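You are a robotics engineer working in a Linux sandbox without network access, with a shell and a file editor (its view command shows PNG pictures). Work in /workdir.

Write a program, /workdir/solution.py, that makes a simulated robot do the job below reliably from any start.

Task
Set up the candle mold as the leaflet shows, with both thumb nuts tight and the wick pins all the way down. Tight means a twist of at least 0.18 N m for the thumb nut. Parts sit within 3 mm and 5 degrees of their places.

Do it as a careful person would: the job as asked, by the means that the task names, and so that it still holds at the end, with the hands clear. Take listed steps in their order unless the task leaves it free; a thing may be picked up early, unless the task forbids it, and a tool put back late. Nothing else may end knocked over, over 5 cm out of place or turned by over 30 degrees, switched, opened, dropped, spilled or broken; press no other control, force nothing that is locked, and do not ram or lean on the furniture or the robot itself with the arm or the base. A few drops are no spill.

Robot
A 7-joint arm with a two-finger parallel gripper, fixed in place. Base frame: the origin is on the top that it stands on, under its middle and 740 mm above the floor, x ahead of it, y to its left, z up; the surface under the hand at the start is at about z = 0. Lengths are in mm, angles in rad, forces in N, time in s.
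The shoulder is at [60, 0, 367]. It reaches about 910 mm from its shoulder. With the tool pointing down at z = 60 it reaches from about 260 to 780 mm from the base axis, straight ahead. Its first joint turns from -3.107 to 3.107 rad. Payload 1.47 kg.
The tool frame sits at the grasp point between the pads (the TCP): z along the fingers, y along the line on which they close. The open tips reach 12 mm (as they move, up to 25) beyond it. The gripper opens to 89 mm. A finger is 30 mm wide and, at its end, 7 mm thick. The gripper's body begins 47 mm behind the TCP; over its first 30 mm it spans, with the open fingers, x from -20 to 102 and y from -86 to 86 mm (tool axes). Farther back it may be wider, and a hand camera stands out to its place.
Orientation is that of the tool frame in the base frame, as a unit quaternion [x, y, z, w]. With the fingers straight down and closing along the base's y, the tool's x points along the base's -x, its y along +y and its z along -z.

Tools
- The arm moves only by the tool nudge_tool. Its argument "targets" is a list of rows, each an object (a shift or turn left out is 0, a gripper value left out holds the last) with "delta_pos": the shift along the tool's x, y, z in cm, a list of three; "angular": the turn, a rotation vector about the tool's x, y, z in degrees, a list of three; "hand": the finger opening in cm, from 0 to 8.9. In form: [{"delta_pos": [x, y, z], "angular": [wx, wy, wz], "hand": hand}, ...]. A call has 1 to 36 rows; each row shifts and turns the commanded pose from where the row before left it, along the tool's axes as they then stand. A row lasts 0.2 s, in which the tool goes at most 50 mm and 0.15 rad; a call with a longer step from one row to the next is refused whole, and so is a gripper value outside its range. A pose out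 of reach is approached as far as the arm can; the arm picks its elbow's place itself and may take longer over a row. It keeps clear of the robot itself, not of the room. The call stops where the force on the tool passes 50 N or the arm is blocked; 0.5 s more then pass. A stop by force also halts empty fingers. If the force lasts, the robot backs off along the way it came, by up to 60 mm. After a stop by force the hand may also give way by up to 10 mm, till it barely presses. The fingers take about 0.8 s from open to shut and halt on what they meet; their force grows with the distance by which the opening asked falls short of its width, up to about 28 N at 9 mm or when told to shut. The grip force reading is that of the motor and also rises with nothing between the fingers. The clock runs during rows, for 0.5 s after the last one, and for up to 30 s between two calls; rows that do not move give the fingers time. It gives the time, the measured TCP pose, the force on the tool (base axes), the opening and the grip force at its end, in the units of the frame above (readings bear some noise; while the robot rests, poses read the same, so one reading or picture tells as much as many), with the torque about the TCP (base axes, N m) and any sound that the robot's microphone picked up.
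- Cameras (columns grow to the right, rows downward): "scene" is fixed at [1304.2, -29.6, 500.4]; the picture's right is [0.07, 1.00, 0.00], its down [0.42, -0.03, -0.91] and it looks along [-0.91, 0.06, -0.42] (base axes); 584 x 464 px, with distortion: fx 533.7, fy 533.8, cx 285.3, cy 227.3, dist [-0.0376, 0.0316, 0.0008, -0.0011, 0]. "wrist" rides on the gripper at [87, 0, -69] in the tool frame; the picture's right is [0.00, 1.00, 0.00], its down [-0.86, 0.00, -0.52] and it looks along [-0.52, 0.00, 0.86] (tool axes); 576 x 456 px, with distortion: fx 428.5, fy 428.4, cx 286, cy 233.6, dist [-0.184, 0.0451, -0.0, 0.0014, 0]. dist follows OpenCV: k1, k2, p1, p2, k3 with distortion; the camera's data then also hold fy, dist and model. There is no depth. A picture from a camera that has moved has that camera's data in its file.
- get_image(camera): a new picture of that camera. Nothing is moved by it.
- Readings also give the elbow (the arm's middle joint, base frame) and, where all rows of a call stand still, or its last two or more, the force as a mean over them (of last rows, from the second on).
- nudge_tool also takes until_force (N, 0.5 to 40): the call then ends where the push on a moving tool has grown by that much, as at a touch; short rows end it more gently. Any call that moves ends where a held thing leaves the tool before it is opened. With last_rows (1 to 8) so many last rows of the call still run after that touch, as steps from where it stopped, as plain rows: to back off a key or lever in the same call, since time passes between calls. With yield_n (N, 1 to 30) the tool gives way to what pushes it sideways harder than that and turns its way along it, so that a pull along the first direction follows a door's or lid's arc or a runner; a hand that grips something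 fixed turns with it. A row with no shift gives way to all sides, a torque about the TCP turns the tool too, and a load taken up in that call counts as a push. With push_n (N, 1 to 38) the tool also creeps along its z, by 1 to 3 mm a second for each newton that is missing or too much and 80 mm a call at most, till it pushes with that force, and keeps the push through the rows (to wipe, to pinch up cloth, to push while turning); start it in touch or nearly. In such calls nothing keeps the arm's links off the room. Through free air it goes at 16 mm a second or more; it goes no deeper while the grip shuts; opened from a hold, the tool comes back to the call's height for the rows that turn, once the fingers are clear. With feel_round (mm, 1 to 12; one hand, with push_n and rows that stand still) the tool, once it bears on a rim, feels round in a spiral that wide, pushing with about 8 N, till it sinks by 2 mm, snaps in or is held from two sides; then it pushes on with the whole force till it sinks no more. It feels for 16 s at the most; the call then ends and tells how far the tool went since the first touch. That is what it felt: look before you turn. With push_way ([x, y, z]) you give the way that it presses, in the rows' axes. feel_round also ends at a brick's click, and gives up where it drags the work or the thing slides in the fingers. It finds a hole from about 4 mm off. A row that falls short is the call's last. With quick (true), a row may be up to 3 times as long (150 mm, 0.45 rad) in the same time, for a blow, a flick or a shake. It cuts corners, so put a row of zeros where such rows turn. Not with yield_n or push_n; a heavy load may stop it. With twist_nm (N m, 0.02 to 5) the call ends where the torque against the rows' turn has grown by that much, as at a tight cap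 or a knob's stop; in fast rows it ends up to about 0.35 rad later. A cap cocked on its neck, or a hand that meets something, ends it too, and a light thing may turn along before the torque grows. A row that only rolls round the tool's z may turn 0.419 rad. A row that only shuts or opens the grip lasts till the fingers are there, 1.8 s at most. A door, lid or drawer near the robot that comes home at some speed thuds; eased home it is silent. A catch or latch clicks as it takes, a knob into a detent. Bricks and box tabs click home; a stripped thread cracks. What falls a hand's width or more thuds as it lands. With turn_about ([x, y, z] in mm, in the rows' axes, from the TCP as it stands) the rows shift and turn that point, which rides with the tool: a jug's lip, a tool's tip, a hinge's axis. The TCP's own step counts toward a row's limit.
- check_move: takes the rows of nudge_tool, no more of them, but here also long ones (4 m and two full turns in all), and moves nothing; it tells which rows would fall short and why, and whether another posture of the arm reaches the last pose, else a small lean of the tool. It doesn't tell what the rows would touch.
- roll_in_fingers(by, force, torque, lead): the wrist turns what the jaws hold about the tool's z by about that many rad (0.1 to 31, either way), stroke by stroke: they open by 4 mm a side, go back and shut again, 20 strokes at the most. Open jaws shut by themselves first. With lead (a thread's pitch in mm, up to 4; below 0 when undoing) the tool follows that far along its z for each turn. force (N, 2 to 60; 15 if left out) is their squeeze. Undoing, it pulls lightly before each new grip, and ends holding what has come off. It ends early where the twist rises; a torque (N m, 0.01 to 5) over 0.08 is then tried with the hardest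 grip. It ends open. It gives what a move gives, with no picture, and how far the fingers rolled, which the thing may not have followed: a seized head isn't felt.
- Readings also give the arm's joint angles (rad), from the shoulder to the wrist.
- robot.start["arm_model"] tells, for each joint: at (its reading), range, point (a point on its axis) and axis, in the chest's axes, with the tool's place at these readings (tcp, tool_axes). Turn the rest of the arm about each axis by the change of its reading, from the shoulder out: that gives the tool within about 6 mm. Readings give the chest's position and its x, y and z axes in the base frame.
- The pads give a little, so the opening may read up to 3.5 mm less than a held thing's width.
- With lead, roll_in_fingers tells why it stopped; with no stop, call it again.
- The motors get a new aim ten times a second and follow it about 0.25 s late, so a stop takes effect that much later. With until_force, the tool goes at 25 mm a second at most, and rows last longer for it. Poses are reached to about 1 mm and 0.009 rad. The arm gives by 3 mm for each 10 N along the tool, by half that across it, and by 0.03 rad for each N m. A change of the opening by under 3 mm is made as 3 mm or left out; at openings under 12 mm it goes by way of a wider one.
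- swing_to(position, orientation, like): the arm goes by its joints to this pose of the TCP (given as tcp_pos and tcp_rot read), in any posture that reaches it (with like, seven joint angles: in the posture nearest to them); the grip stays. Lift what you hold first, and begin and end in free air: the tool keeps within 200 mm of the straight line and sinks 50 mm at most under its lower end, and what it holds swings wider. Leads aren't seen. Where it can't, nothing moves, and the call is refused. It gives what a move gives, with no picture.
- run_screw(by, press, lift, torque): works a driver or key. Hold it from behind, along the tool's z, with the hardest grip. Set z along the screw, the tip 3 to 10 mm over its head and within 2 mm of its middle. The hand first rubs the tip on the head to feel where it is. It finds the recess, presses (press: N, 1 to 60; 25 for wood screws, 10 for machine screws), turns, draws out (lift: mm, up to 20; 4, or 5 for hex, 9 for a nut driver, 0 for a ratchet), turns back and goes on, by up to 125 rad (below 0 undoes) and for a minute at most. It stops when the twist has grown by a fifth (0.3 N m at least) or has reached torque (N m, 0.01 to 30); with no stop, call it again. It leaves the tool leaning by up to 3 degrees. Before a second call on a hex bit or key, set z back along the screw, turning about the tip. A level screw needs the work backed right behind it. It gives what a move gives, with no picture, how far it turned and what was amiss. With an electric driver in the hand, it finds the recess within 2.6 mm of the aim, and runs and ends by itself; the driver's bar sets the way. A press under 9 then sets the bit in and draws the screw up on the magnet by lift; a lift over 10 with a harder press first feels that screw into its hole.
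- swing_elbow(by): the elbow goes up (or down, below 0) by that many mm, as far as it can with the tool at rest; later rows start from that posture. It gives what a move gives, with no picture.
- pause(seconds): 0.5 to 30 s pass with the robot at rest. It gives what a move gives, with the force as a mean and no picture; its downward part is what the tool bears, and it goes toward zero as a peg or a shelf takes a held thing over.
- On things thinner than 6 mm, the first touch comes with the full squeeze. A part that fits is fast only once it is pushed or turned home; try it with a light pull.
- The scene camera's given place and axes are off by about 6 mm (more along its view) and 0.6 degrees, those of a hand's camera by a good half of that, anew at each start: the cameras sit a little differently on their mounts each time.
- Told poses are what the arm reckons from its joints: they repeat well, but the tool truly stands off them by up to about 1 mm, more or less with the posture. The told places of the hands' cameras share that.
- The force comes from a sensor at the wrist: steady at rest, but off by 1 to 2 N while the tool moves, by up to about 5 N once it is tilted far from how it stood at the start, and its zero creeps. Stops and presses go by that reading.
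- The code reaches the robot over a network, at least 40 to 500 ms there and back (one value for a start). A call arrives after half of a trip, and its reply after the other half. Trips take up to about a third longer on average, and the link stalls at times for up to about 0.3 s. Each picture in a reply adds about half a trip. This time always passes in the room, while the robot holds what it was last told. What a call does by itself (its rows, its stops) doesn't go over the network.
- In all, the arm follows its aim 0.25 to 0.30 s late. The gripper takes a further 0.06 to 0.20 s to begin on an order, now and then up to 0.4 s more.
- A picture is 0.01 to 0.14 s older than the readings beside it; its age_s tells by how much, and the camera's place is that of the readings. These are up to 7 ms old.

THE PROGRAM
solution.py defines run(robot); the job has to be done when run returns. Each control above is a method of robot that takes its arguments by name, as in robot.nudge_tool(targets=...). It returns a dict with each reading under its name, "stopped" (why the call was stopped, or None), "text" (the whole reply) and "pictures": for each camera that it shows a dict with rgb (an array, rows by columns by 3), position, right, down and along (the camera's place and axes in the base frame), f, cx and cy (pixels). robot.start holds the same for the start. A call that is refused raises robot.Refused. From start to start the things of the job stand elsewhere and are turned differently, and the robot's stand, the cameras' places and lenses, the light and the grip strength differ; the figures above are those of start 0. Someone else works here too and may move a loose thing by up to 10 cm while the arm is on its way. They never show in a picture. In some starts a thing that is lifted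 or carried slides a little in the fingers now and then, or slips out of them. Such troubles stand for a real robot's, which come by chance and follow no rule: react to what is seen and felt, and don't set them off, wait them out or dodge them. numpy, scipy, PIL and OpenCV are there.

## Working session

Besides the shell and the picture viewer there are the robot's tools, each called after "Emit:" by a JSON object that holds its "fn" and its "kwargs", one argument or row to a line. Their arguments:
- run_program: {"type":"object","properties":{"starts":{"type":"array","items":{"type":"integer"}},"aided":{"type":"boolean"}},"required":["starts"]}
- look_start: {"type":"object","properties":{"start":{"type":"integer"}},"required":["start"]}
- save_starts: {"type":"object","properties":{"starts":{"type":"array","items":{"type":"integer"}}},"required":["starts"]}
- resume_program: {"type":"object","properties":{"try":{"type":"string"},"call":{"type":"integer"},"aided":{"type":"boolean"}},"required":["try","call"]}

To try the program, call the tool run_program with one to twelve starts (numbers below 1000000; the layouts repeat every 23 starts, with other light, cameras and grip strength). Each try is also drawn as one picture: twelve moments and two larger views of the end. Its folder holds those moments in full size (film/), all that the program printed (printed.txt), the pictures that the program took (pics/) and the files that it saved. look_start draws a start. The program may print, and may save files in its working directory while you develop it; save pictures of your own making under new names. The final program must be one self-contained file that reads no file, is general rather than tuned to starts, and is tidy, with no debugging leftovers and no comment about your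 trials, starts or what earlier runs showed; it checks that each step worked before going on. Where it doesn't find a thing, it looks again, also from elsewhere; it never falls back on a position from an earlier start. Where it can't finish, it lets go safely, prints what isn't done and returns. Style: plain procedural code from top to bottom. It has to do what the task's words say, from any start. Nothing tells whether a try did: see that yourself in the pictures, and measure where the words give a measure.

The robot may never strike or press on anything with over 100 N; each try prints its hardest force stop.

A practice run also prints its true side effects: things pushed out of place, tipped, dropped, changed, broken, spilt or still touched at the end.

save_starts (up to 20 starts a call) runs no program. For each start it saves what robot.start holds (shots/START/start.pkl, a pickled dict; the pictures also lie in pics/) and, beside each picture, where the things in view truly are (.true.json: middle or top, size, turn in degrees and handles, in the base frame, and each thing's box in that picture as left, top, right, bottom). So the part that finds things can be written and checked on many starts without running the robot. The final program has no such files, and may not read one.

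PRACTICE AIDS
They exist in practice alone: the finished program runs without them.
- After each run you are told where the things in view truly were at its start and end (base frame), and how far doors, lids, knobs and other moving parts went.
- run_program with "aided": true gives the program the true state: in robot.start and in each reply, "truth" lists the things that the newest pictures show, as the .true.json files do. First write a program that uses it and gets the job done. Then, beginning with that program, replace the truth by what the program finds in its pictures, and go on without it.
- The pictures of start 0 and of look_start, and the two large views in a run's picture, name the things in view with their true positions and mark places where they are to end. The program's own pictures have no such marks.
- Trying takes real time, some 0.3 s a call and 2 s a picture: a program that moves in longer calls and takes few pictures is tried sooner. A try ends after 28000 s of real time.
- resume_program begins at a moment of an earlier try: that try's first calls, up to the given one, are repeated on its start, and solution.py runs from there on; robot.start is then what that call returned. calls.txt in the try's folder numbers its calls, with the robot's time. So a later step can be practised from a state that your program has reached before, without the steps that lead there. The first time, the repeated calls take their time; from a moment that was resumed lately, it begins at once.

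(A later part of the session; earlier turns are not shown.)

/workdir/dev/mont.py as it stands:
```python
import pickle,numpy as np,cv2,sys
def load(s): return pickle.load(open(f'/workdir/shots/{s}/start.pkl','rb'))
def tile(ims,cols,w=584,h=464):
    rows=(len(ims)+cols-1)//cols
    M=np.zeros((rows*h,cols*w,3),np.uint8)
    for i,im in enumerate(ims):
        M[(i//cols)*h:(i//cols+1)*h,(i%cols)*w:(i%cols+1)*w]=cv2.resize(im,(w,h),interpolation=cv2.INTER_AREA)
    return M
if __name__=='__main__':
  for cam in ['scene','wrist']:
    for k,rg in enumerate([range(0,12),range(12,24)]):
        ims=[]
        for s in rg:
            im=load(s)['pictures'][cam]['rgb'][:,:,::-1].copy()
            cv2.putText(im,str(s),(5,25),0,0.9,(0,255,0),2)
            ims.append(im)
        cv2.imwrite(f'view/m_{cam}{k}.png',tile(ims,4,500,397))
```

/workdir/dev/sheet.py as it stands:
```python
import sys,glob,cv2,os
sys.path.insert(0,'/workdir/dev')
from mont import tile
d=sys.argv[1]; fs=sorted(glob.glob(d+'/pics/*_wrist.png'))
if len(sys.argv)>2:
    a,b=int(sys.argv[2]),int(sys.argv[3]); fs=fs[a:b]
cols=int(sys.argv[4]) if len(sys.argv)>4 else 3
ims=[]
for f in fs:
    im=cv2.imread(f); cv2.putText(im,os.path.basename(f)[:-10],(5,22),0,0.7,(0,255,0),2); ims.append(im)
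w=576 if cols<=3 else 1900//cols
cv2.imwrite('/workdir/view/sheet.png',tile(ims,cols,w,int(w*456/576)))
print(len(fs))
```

Emit:
{"fn": "run_program", "kwargs": {
  "starts": [0],
  "aided": true
}}

```text
start 0: the program ran to its end; ended at 444 s after 117 calls; force stops 0; side effects: none; picture: runs/009_start0/film.png
truly, at the start (base frame, mm): round mold tube middle [322.0, -67.0, 33.0], turned -163.0 degrees; square mold tube middle [425.0, 230.0, 33.0], turned 89.0 degrees; hexagonal mold tube middle [233.0, 160.0, 33.0], turned 136.0 degrees; wick bridge middle [531.0, -125.0, 7.0], turned 142.0 degrees; wick pin middle [697.0, 134.0, 59.0], turned 0.0 degrees; wick pin middle [749.0, 133.0, 59.0], turned 0.0 degrees; wick pin middle [802.0, 134.0, 59.0], turned 0.0 degrees; thumb nut middle [764.0, -38.0, 8.0], turned 48.0 degrees; thumb nut middle [623.0, 46.0, 8.0], turned -53.0 degrees
truly, at the end (base frame, mm): round mold tube middle [378.0, 92.0, 49.0], turned -163.0 degrees; square mold tube middle [450.0, 93.0, 49.0], turned 90.0 degrees; hexagonal mold tube middle [522.0, 93.0, 49.0], turned -180.0 degrees; wick bridge middle [452.0, 93.0, 107.0], turned -180.0 degrees; wick pin middle [697.0, 134.0, 59.0], turned 0.0 degrees; wick pin middle [749.0, 133.0, 59.0], turned 0.0 degrees; wick pin middle [802.0, 134.0, 59.0], turned 0.0 degrees; thumb nut middle [348.0, 93.0, 141.0], turned 64.0 degrees; thumb nut middle [575.0, 93.0, 100.0], turned -58.0 degrees; leaflet middle [414.0, 398.0, 133.0], turned 7.0 degrees
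1.0, -0.002, 0.001, -0.001] F [-0.3, -0.5, 0.0] T [0.07, -0.04, 0.0] w 45.2 g 0.0 j [0.208, 0.332, -0.033, 2.004, 0.017, 0.805, 0.168] stop None []
go t 393.6 p [763.7, -37.7, 27.7] q [1.0, 0.002, 0.001, 0.0] F [-0.1, -0.3, 0.1] T [0.04, -0.01, -0.01] w 45.2 g 0.1 j [-0.031, 1.316, -0.049, 0.812, 0.056, 1.012, -0.077] stop None []
   aim [0.2 0.4]
   aim [-0.1  0.2]
hand 0 t 399.8 p [763.8, -37.8, 27.3] q [1.0, 0.0, -0.001, 0.0] F [-0.5, -0.5, 0.1] T [0.06, -0.05, 0.0] w 26.8 g 27.9 j [-0.031, 1.325, -0.049, 0.796, 0.056, 1.023, -0.073] stop None []
go t 404.8 p [323.7, 92.6, 139.6] q [1.0, 0.002, 0.002, -0.002] F [-1.3, -0.1, 5.4] T [0.14, -0.13, 0.08] w 26.4 g 27.9 j [0.255, -0.218, 0.096, 2.925, 0.052, 0.429, 0.298] stop None []
   aim [-0.7  1. ]
   aim [-0.8  1.1]
   aim [-0.9  0.8]
   aim [-0.9  0.3]
   aim [-0.8  0.2]
   aim [-0.7  0.3]
   aim [-0.6  0.2]
   aim [-0.6  0.5]
   aim [-0.6  0.2]
   aim [-0.6 -0. ]
go t 425.7 p [324.2, 92.2, 137.6] q [1.0, 0.003, 0.001, -0.001] F [-2.4, -0.4, 6.1] T [0.01, 0.03, -0.03] w 26.4 g 28.4 j [0.251, -0.204, 0.098, 2.922, 0.051, 0.422, 0.295] stop stopped in row 3: the force on the tool changed by as much as was asked; the commanded pose now lies on the row's line, as far along as the tool got []
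  pause t 426.9 p [324.0, 91.7, 137.1] q [1.0, 0.004, 0.002, -0.001] F [-3.7, -0.2, 7.2] T [0.07, -0.07, 0.01] w 26.4 g 28.2 j [0.25, -0.204, 0.098, 2.925, 0.051, 0.415, 0.293] stop None []
time_s: 438.7
tcp_pos: [323.5, 92.2, 140.0]
tcp_rot: [1.0, 0.001, 0.002, -0.002]
ft_force: [-0.2, -0.3, -0.2]
mean force: [-0.3, -0.4, -0.37]
ft_torque: [0.04, -0.03, 0.0]
grip_width: 40.4
gripper_force: 0.1
joint angles: [0.251, -0.22, 0.099, 2.925, 0.056, 0.433, 0.295]
elbow: [45.9, 2.1, 663.9]
chest position: [-0.1, -0.0, 366.9]
chest axes: [[1.0, 0.0, 0.0], [0.0, 1.0, 0.0], [0.0, 0.0, 1.0]]
fingers rolled: 0.017
strokes: 2
stopped: the twist at the wrist rose to the torque asked for
hand 45 t 440.1 p [323.6, 92.2, 140.0] q [1.0, 0.001, 0.002, -0.002] F [-0.3, -0.3, -0.2] T [0.05, -0.05, 0.0] w 45.2 g 0.0 j [0.251, -0.22, 0.099, 2.925, 0.056, 0.433, 0.295] stop None []
go t 441.2 p [324.8, 91.9, 199.2] q [1.0, 0.001, 0.003, -0.002] F [0.0, -0.1, 0.3] T [0.02, -0.02, 0.0] w 45.2 g 0.2 j [0.255, -0.452, 0.089, 2.876, 0.061, 0.709, 0.286] stop None []
go t 442.2 p [324.9, 91.9, 199.1] q [1.0, 0.001, 0.002, -0.002] F [-0.2, -0.2, -0.1] T [0.03, -0.04, 0.0] w 45.2 g 0.0 j [0.255, -0.449, 0.089, 2.875, 0.061, 0.71, 0.286] stop None []
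```

```bash
cd /workdir && d=$(ls -d runs/* | tail -1); sed 's/ j \[.*\] stop/ stop/; s/; the commanded pose.*//' $d/printed.txt | grep -v '^chest\|^elbow' | cut -c1-250 | tail -n +19; python3 dev/sheet.py $d 2 27 5
```

```text
go t 49.6 p [521.5, 91.3, 170.2] q [1.0, 0.0, 0.001, -0.001] F [-0.1, 0.2, -0.1] T [-0.03, -0.01, 0.0] w 69.5 g 0.3 stop None []
go t 53.0 p [530.6, -125.4, 27.4] q [0.947, -0.322, 0.001, -0.002] F [-0.3, 0.2, 0.1] T [-0.04, -0.05, 0.0] w 44.5 g 0.0 stop None []
   aim [0.1 0.1]
hand 0 t 56.8 p [531.1, -125.5, 27.8] q [0.946, -0.323, 0.001, -0.002] F [0.1, 0.1, 0.0] T [0.09, 0.13, -0.01] w 26.0 g 27.9 stop None []
go t 60.8 p [449.2, 92.0, 124.3] q [1.0, 0.0, 0.0, -0.002] F [0.7, 0.9, -1.0] T [0.04, -0.02, -0.06] w 26.0 g 28.4 stop None []
   aim [-0.3  0.6 -0.3 -0.4]
   aim [-0.2  0.7 -0.2 -0.3]
   aim [-0.2  0.6 -0.2 -0.4]
   aim [-0.1  0.5 -0.1  0.5]
   aim [-0.1  0.9 -0.1 -0.7]
   aim [-0.2  1.  -0.2 -0.6]
   aim [-0.2  0.8 -0.2 -0.2]
   aim [ 0.5  0.9  0.5 -0.7]
   aim [ 0.6  0.7  0.6 -0.7]
   aim [ 0.6  0.6  0.6 -0.4]
go t 83.1 p [450.0, 92.0, 111.9] q [1.0, 0.001, -0.003, -0.001] F [0.0, 1.4, 0.3] T [0.03, -0.01, 0.01] w 26.0 g 27.6 stop stopped in row 9: the force on the tool changed by as much as was asked
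  pause t 84.3 p [449.9, 92.0, 111.9] q [1.0, 0.001, -0.002, -0.001] F [0.7, 2.6, 0.2] T [0.04, 0.16, -0.03] w 26.0 g 28.5 stop None []
hand 45 t 85.9 p [449.5, 91.2, 111.4] q [1.0, 0.001, -0.002, -0.001] F [0.0, 0.2, 0.1] T [-0.03, 0.0, 0.0] w 44.5 g 0.1 stop None []
go t 87.0 p [449.9, 91.3, 199.7] q [1.0, 0.001, 0.0, -0.002] F [0.1, -0.3, -0.2] T [0.04, 0.02, 0.0] w 44.5 g 0.1 stop None []
go t 93.2 p [625.3, 45.0, 30.4] q [0.707, -0.707, -0.001, 0.0] F [0.3, -0.7, 5.2] T [0.03, 0.17, 0.04] w 44.9 g 0.6 stop None []
   aim [ 1.6 -1.3]
   aim [ 1.1 -1.6]
   aim [ 0.7 -1.8]
   aim [ 0.4 -1.8]
   aim [ 0.5 -1.9]
   aim [ 0.1 -1.7]
   aim [ 0.2 -1.9]
   aim [ 0.5 -1.9]
   aim [ 0.2 -1.9]
   aim [ 0.4 -1.8]
hand 0 t 114.1 p [624.2, 47.9, 29.1] q [0.707, -0.707, 0.002, 0.0] F [-1.9, -2.7, 11.3] T [0.02, 0.07, 0.04] w 26.4 g 27.4 stop None []
go t 119.2 p [573.3, 95.7, 132.7] q [1.0, -0.001, 0.001, 0.0] F [0.2, 0.1, 0.7] T [0.01, -0.03, 0.0] w 26.4 g 28.3 stop None []
   aim [-1.1  3.7]
   aim [-0.4  3. ]
   aim [-0.6  2.6]
   aim [-0.7  1.7]
   aim [-0.4  1.2]
   aim [-0.6  0.6]
   aim [-0.5  0.3]
   aim [-0.3  0.2]
   aim [-0.3  0.1]
   aim [-0.5  0.3]
go t 140.3 p [574.1, 92.1, 132.5] q [1.0, -0.001, 0.0, 0.001] F [-0.1, -0.1, 0.7] T [0.03, -0.01, 0.0] w 26.4 g 27.6 stop stopped in row 4: the force on the tool changed by as much as was asked
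  pause t 141.5 p [574.1, 92.1, 132.5] q [1.0, -0.001, 0.0, 0.001] F [0.0, -0.2, 0.6] T [0.03, -0.01, 0.0] w 26.4 g 27.7 stop None []
time_s: 205.1
tcp_pos: [574.7, 92.8, 129.6]
tcp_rot: [0.0, 1.0, 0.004, 0.002]
ft_force: [-0.1, -0.1, -0.1]
mean force: [-0.13, -0.04, -0.15]
ft_torque: [0.01, -0.02, -0.01]
grip_width: 40.4
gripper_force: 0.2
joint angles: [0.723, 0.553, -0.571, 2.014, 0.469, 0.698, 2.995]
fingers rolled: 18.85
strokes: 7
time_s: 266.9
tcp_pos: [574.7, 93.0, 128.2]
tcp_rot: [0.0, 1.0, -0.003, 0.005]
ft_force: [-0.3, -0.5, 0.0]
mean force: [-0.32, -0.19, -0.03]
ft_torque: [0.06, -0.04, 0.0]
grip_width: 38.4
gripper_force: 0.1
joint angles: [0.74, 0.559, -0.583, 2.019, 0.464, 0.686, 3.005]
fingers rolled: 15.708
strokes: 6
time_s: 328.4
tcp_pos: [574.6, 93.2, 126.1]
tcp_rot: [0.004, 1.0, -0.005, 0.004]
ft_force: [-0.2, -0.5, 0.1]
mean force: [-0.24, -0.32, 0.13]
ft_torque: [0.06, -0.03, 0.0]
grip_width: 38.4
gripper_force: 0.0
joint angles: [0.752, 0.571, -0.593, 2.014, 0.475, 0.693, 3.011]
fingers rolled: 15.708
strokes: 6
time_s: 384.3
tcp_pos: [574.5, 93.5, 124.9]
tcp_rot: [0.949, -0.315, 0.011, 0.002]
ft_force: [-0.5, -0.4, -0.1]
mean force: [0.02, -0.22, -0.17]
ft_torque: [0.05, -0.08, 0.0]
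grip_width: 38.4
gripper_force: 0.0
joint angles: [0.298, 0.476, -0.117, 2.047, 0.068, 0.606, 0.782]
fingers rolled: 7.714
strokes: 6
stopped: the twist at the wrist rose to the torque asked for
hand 45 t 385.7 p [574.5, 93.5, 124.8] q [0.949, -0.315, 0.011, 0.002] F [-0.5, -0.3, -0.1] T [0.04, -0.07, 0.0] w 45.2 g 0.0 stop None []
go t 387.0 p [574.8, 92.2, 200.3] q [0.949, -0.315, 0.012, 0.001] F [-0.2, -0.5, 0.4] T [0.06, -0.02, 0.0] w 45.2 g 0.0 stop None []
go t 388.7 p [574.8, 91.6, 199.3] q [1.0, -0.002, 0.001, -0.001] F [-0.3, -0.5, 0.0] T [0.07, -0.04, 0.0] w 45.2 g 0.0 stop None []
go t 393.6 p [763.7, -37.7, 27.7] q [1.0, 0.002, 0.001, 0.0] F [-0.1, -0.3, 0.1] T [0.04, -0.01, -0.01] w 45.2 g 0.1 stop None []
   aim [0.2 0.4]
   aim [-0.1  0.2]
hand 0 t 399.8 p [763.8, -37.8, 27.3] q [1.0, 0.0, -0.001, 0.0] F [-0.5, -0.5, 0.1] T [0.06, -0.05, 0.0] w 26.8 g 27.9 stop None []
go t 404.8 p [323.7, 92.6, 139.6] q [1.0, 0.002, 0.002, -0.002] F [-1.3, -0.1, 5.4] T [0.14, -0.13, 0.08] w 26.4 g 27.9 stop None []
   aim [-0.7  1. ]
   aim [-0.8  1.1]
   aim [-0.9  0.8]
   aim [-0.9  0.3]
   aim [-0.8  0.2]
   aim [-0.7  0.3]
   aim [-0.6  0.2]
   aim [-0.6  0.5]
   aim [-0.6  0.2]
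   aim [-0.6 -0. ]
go t 425.7 p [324.2, 92.2, 137.6] q [1.0, 0.003, 0.001, -0.001] F [-2.4, -0.4, 6.1] T [0.01, 0.03, -0.03] w 26.4 g 28.4 stop stopped in row 3: the force on the tool changed by as much as was asked
  pause t 426.9 p [324.0, 91.7, 137.1] q [1.0, 0.004, 0.002, -0.001] F [-3.7, -0.2, 7.2] T [0.07, -0.07, 0.01] w 26.4 g 28.2 stop None []
time_s: 438.7
tcp_pos: [323.5, 92.2, 140.0]
tcp_rot: [1.0, 0.001, 0.002, -0.002]
ft_force: [-0.2, -0.3, -0.2]
mean force: [-0.3, -0.4, -0.37]
ft_torque: [0.04, -0.03, 0.0]
grip_width: 40.4
gripper_force: 0.1
joint angles: [0.251, -0.22, 0.099, 2.925, 0.056, 0.433, 0.295]
fingers rolled: 0.017
strokes: 2
stopped: the twist at the wrist rose to the torque asked for
hand 45 t 440.1 p [323.6, 92.2, 140.0] q [1.0, 0.001, 0.002, -0.002] F [-0.3, -0.3, -0.2] T [0.05, -0.05, 0.0] w 45.2 g 0.0 stop None []
go t 441.2 p [324.8, 91.9, 199.2] q [1.0, 0.001, 0.003, -0.002] F [0.0, -0.1, 0.3] T [0.02, -0.02, 0.0] w 45.2 g 0.2 stop None []
go t 442.2 p [324.9, 91.9, 199.1] q [1.0, 0.001, 0.002, -0.002] F [-0.2, -0.2, -0.1] T [0.03, -0.04, 0.0] w 45.2 g 0.0 stop None []
22
```

View /workdir/view/sheet.png

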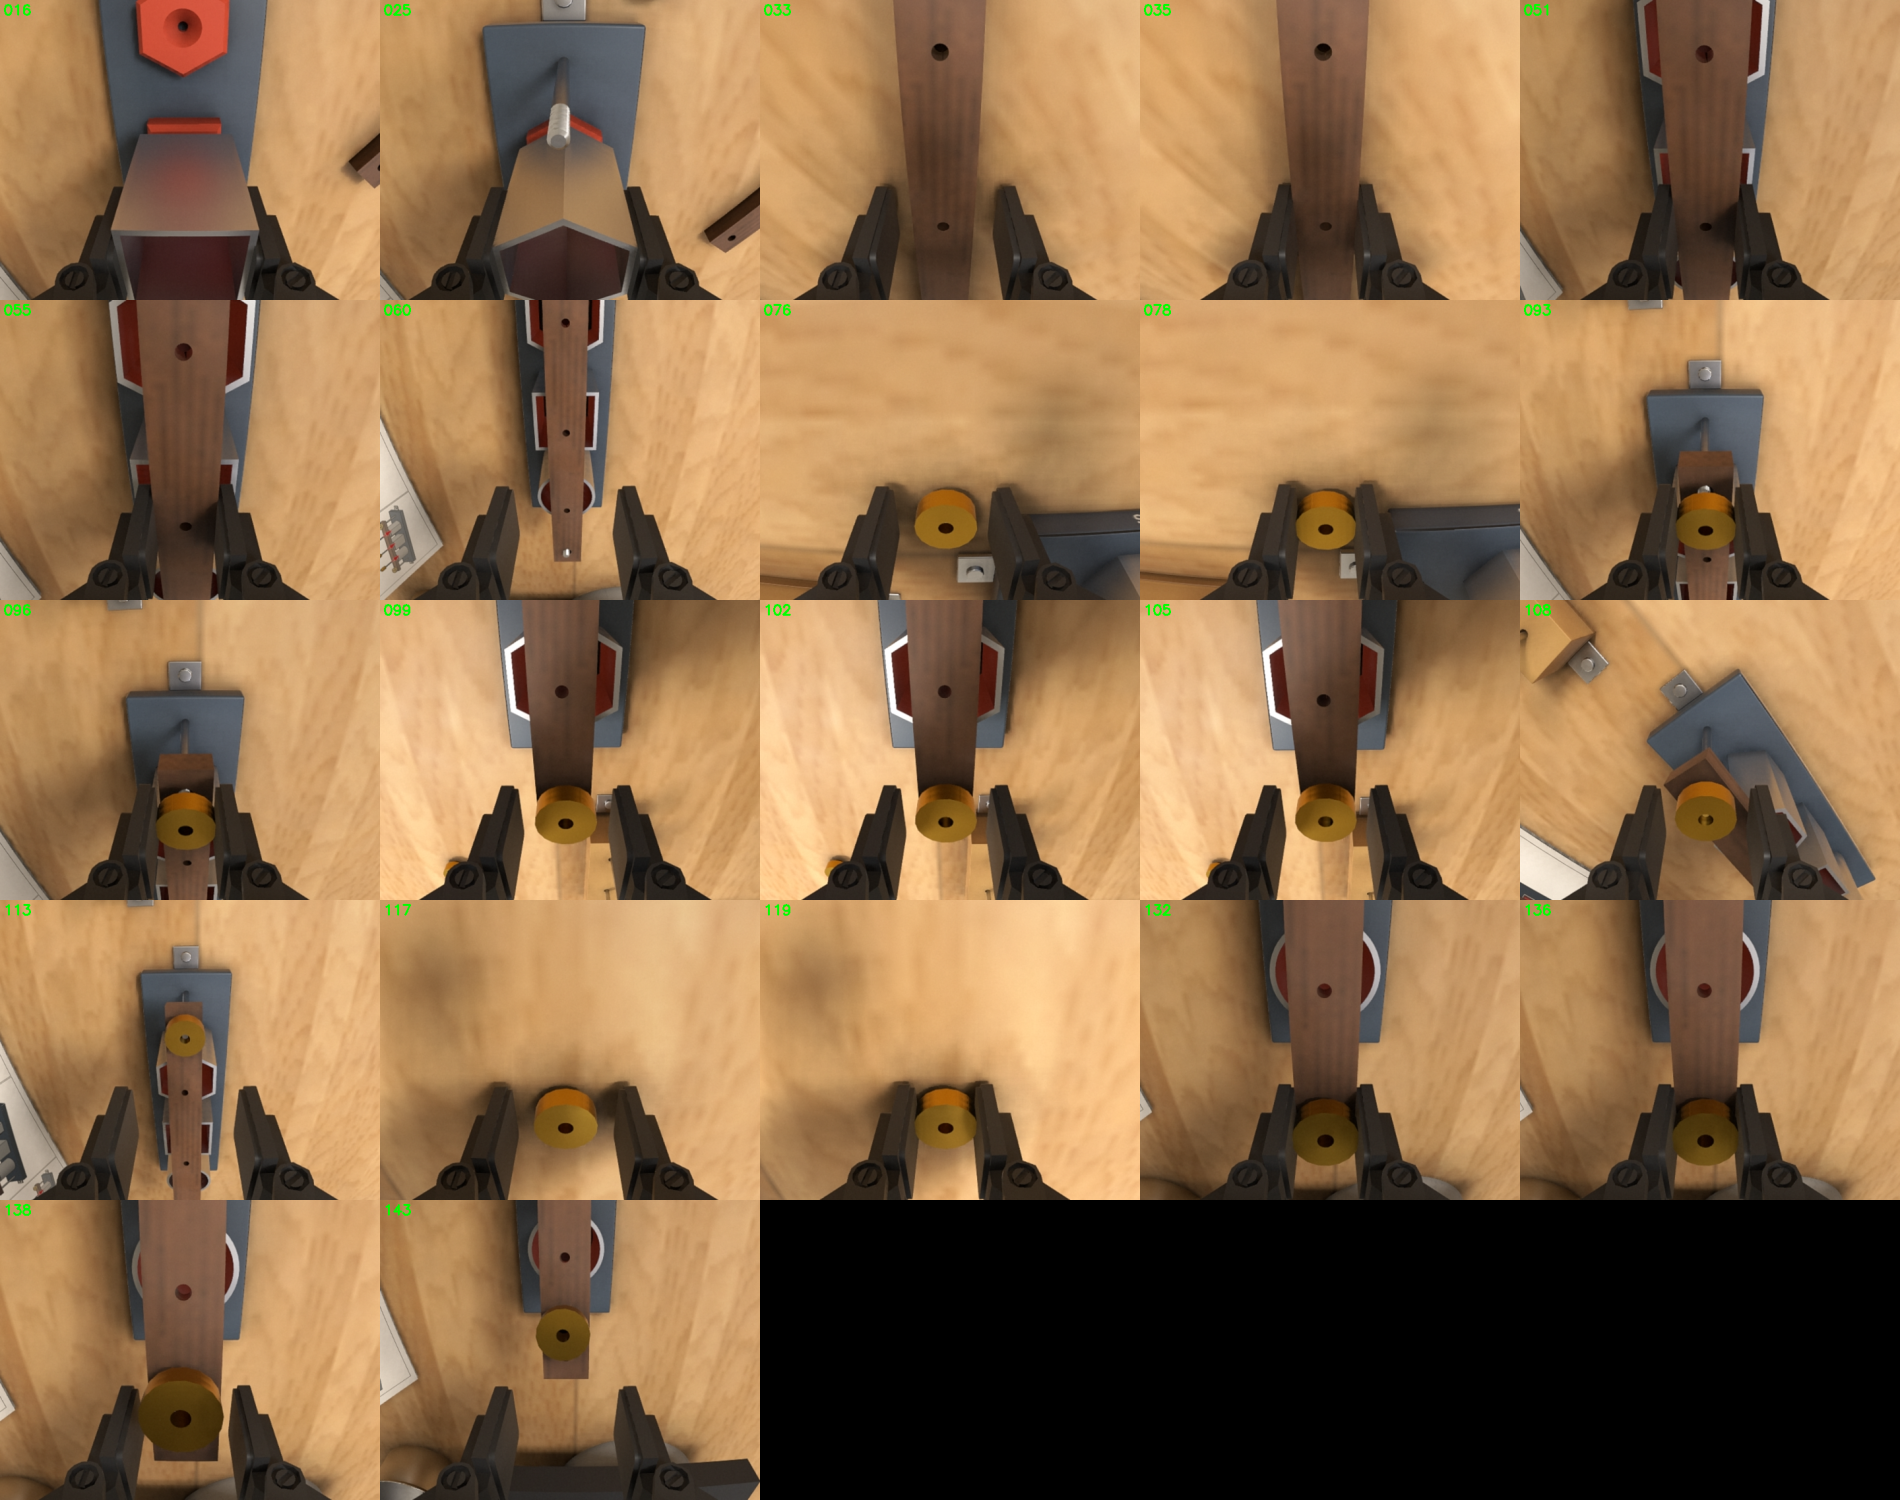

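```bash
cd /workdir && ls runs dev
```

```text
dev:
ba0.py
ba1.py
base.py
cal0.npy
cam.py
lat.py
m2.py
m3.py
mont.py
sheet.py
tab.py
zoom.py

runs:
002_start1
004_start0
005_start0
006_start0
007_start0
008_start0
009_start0
```

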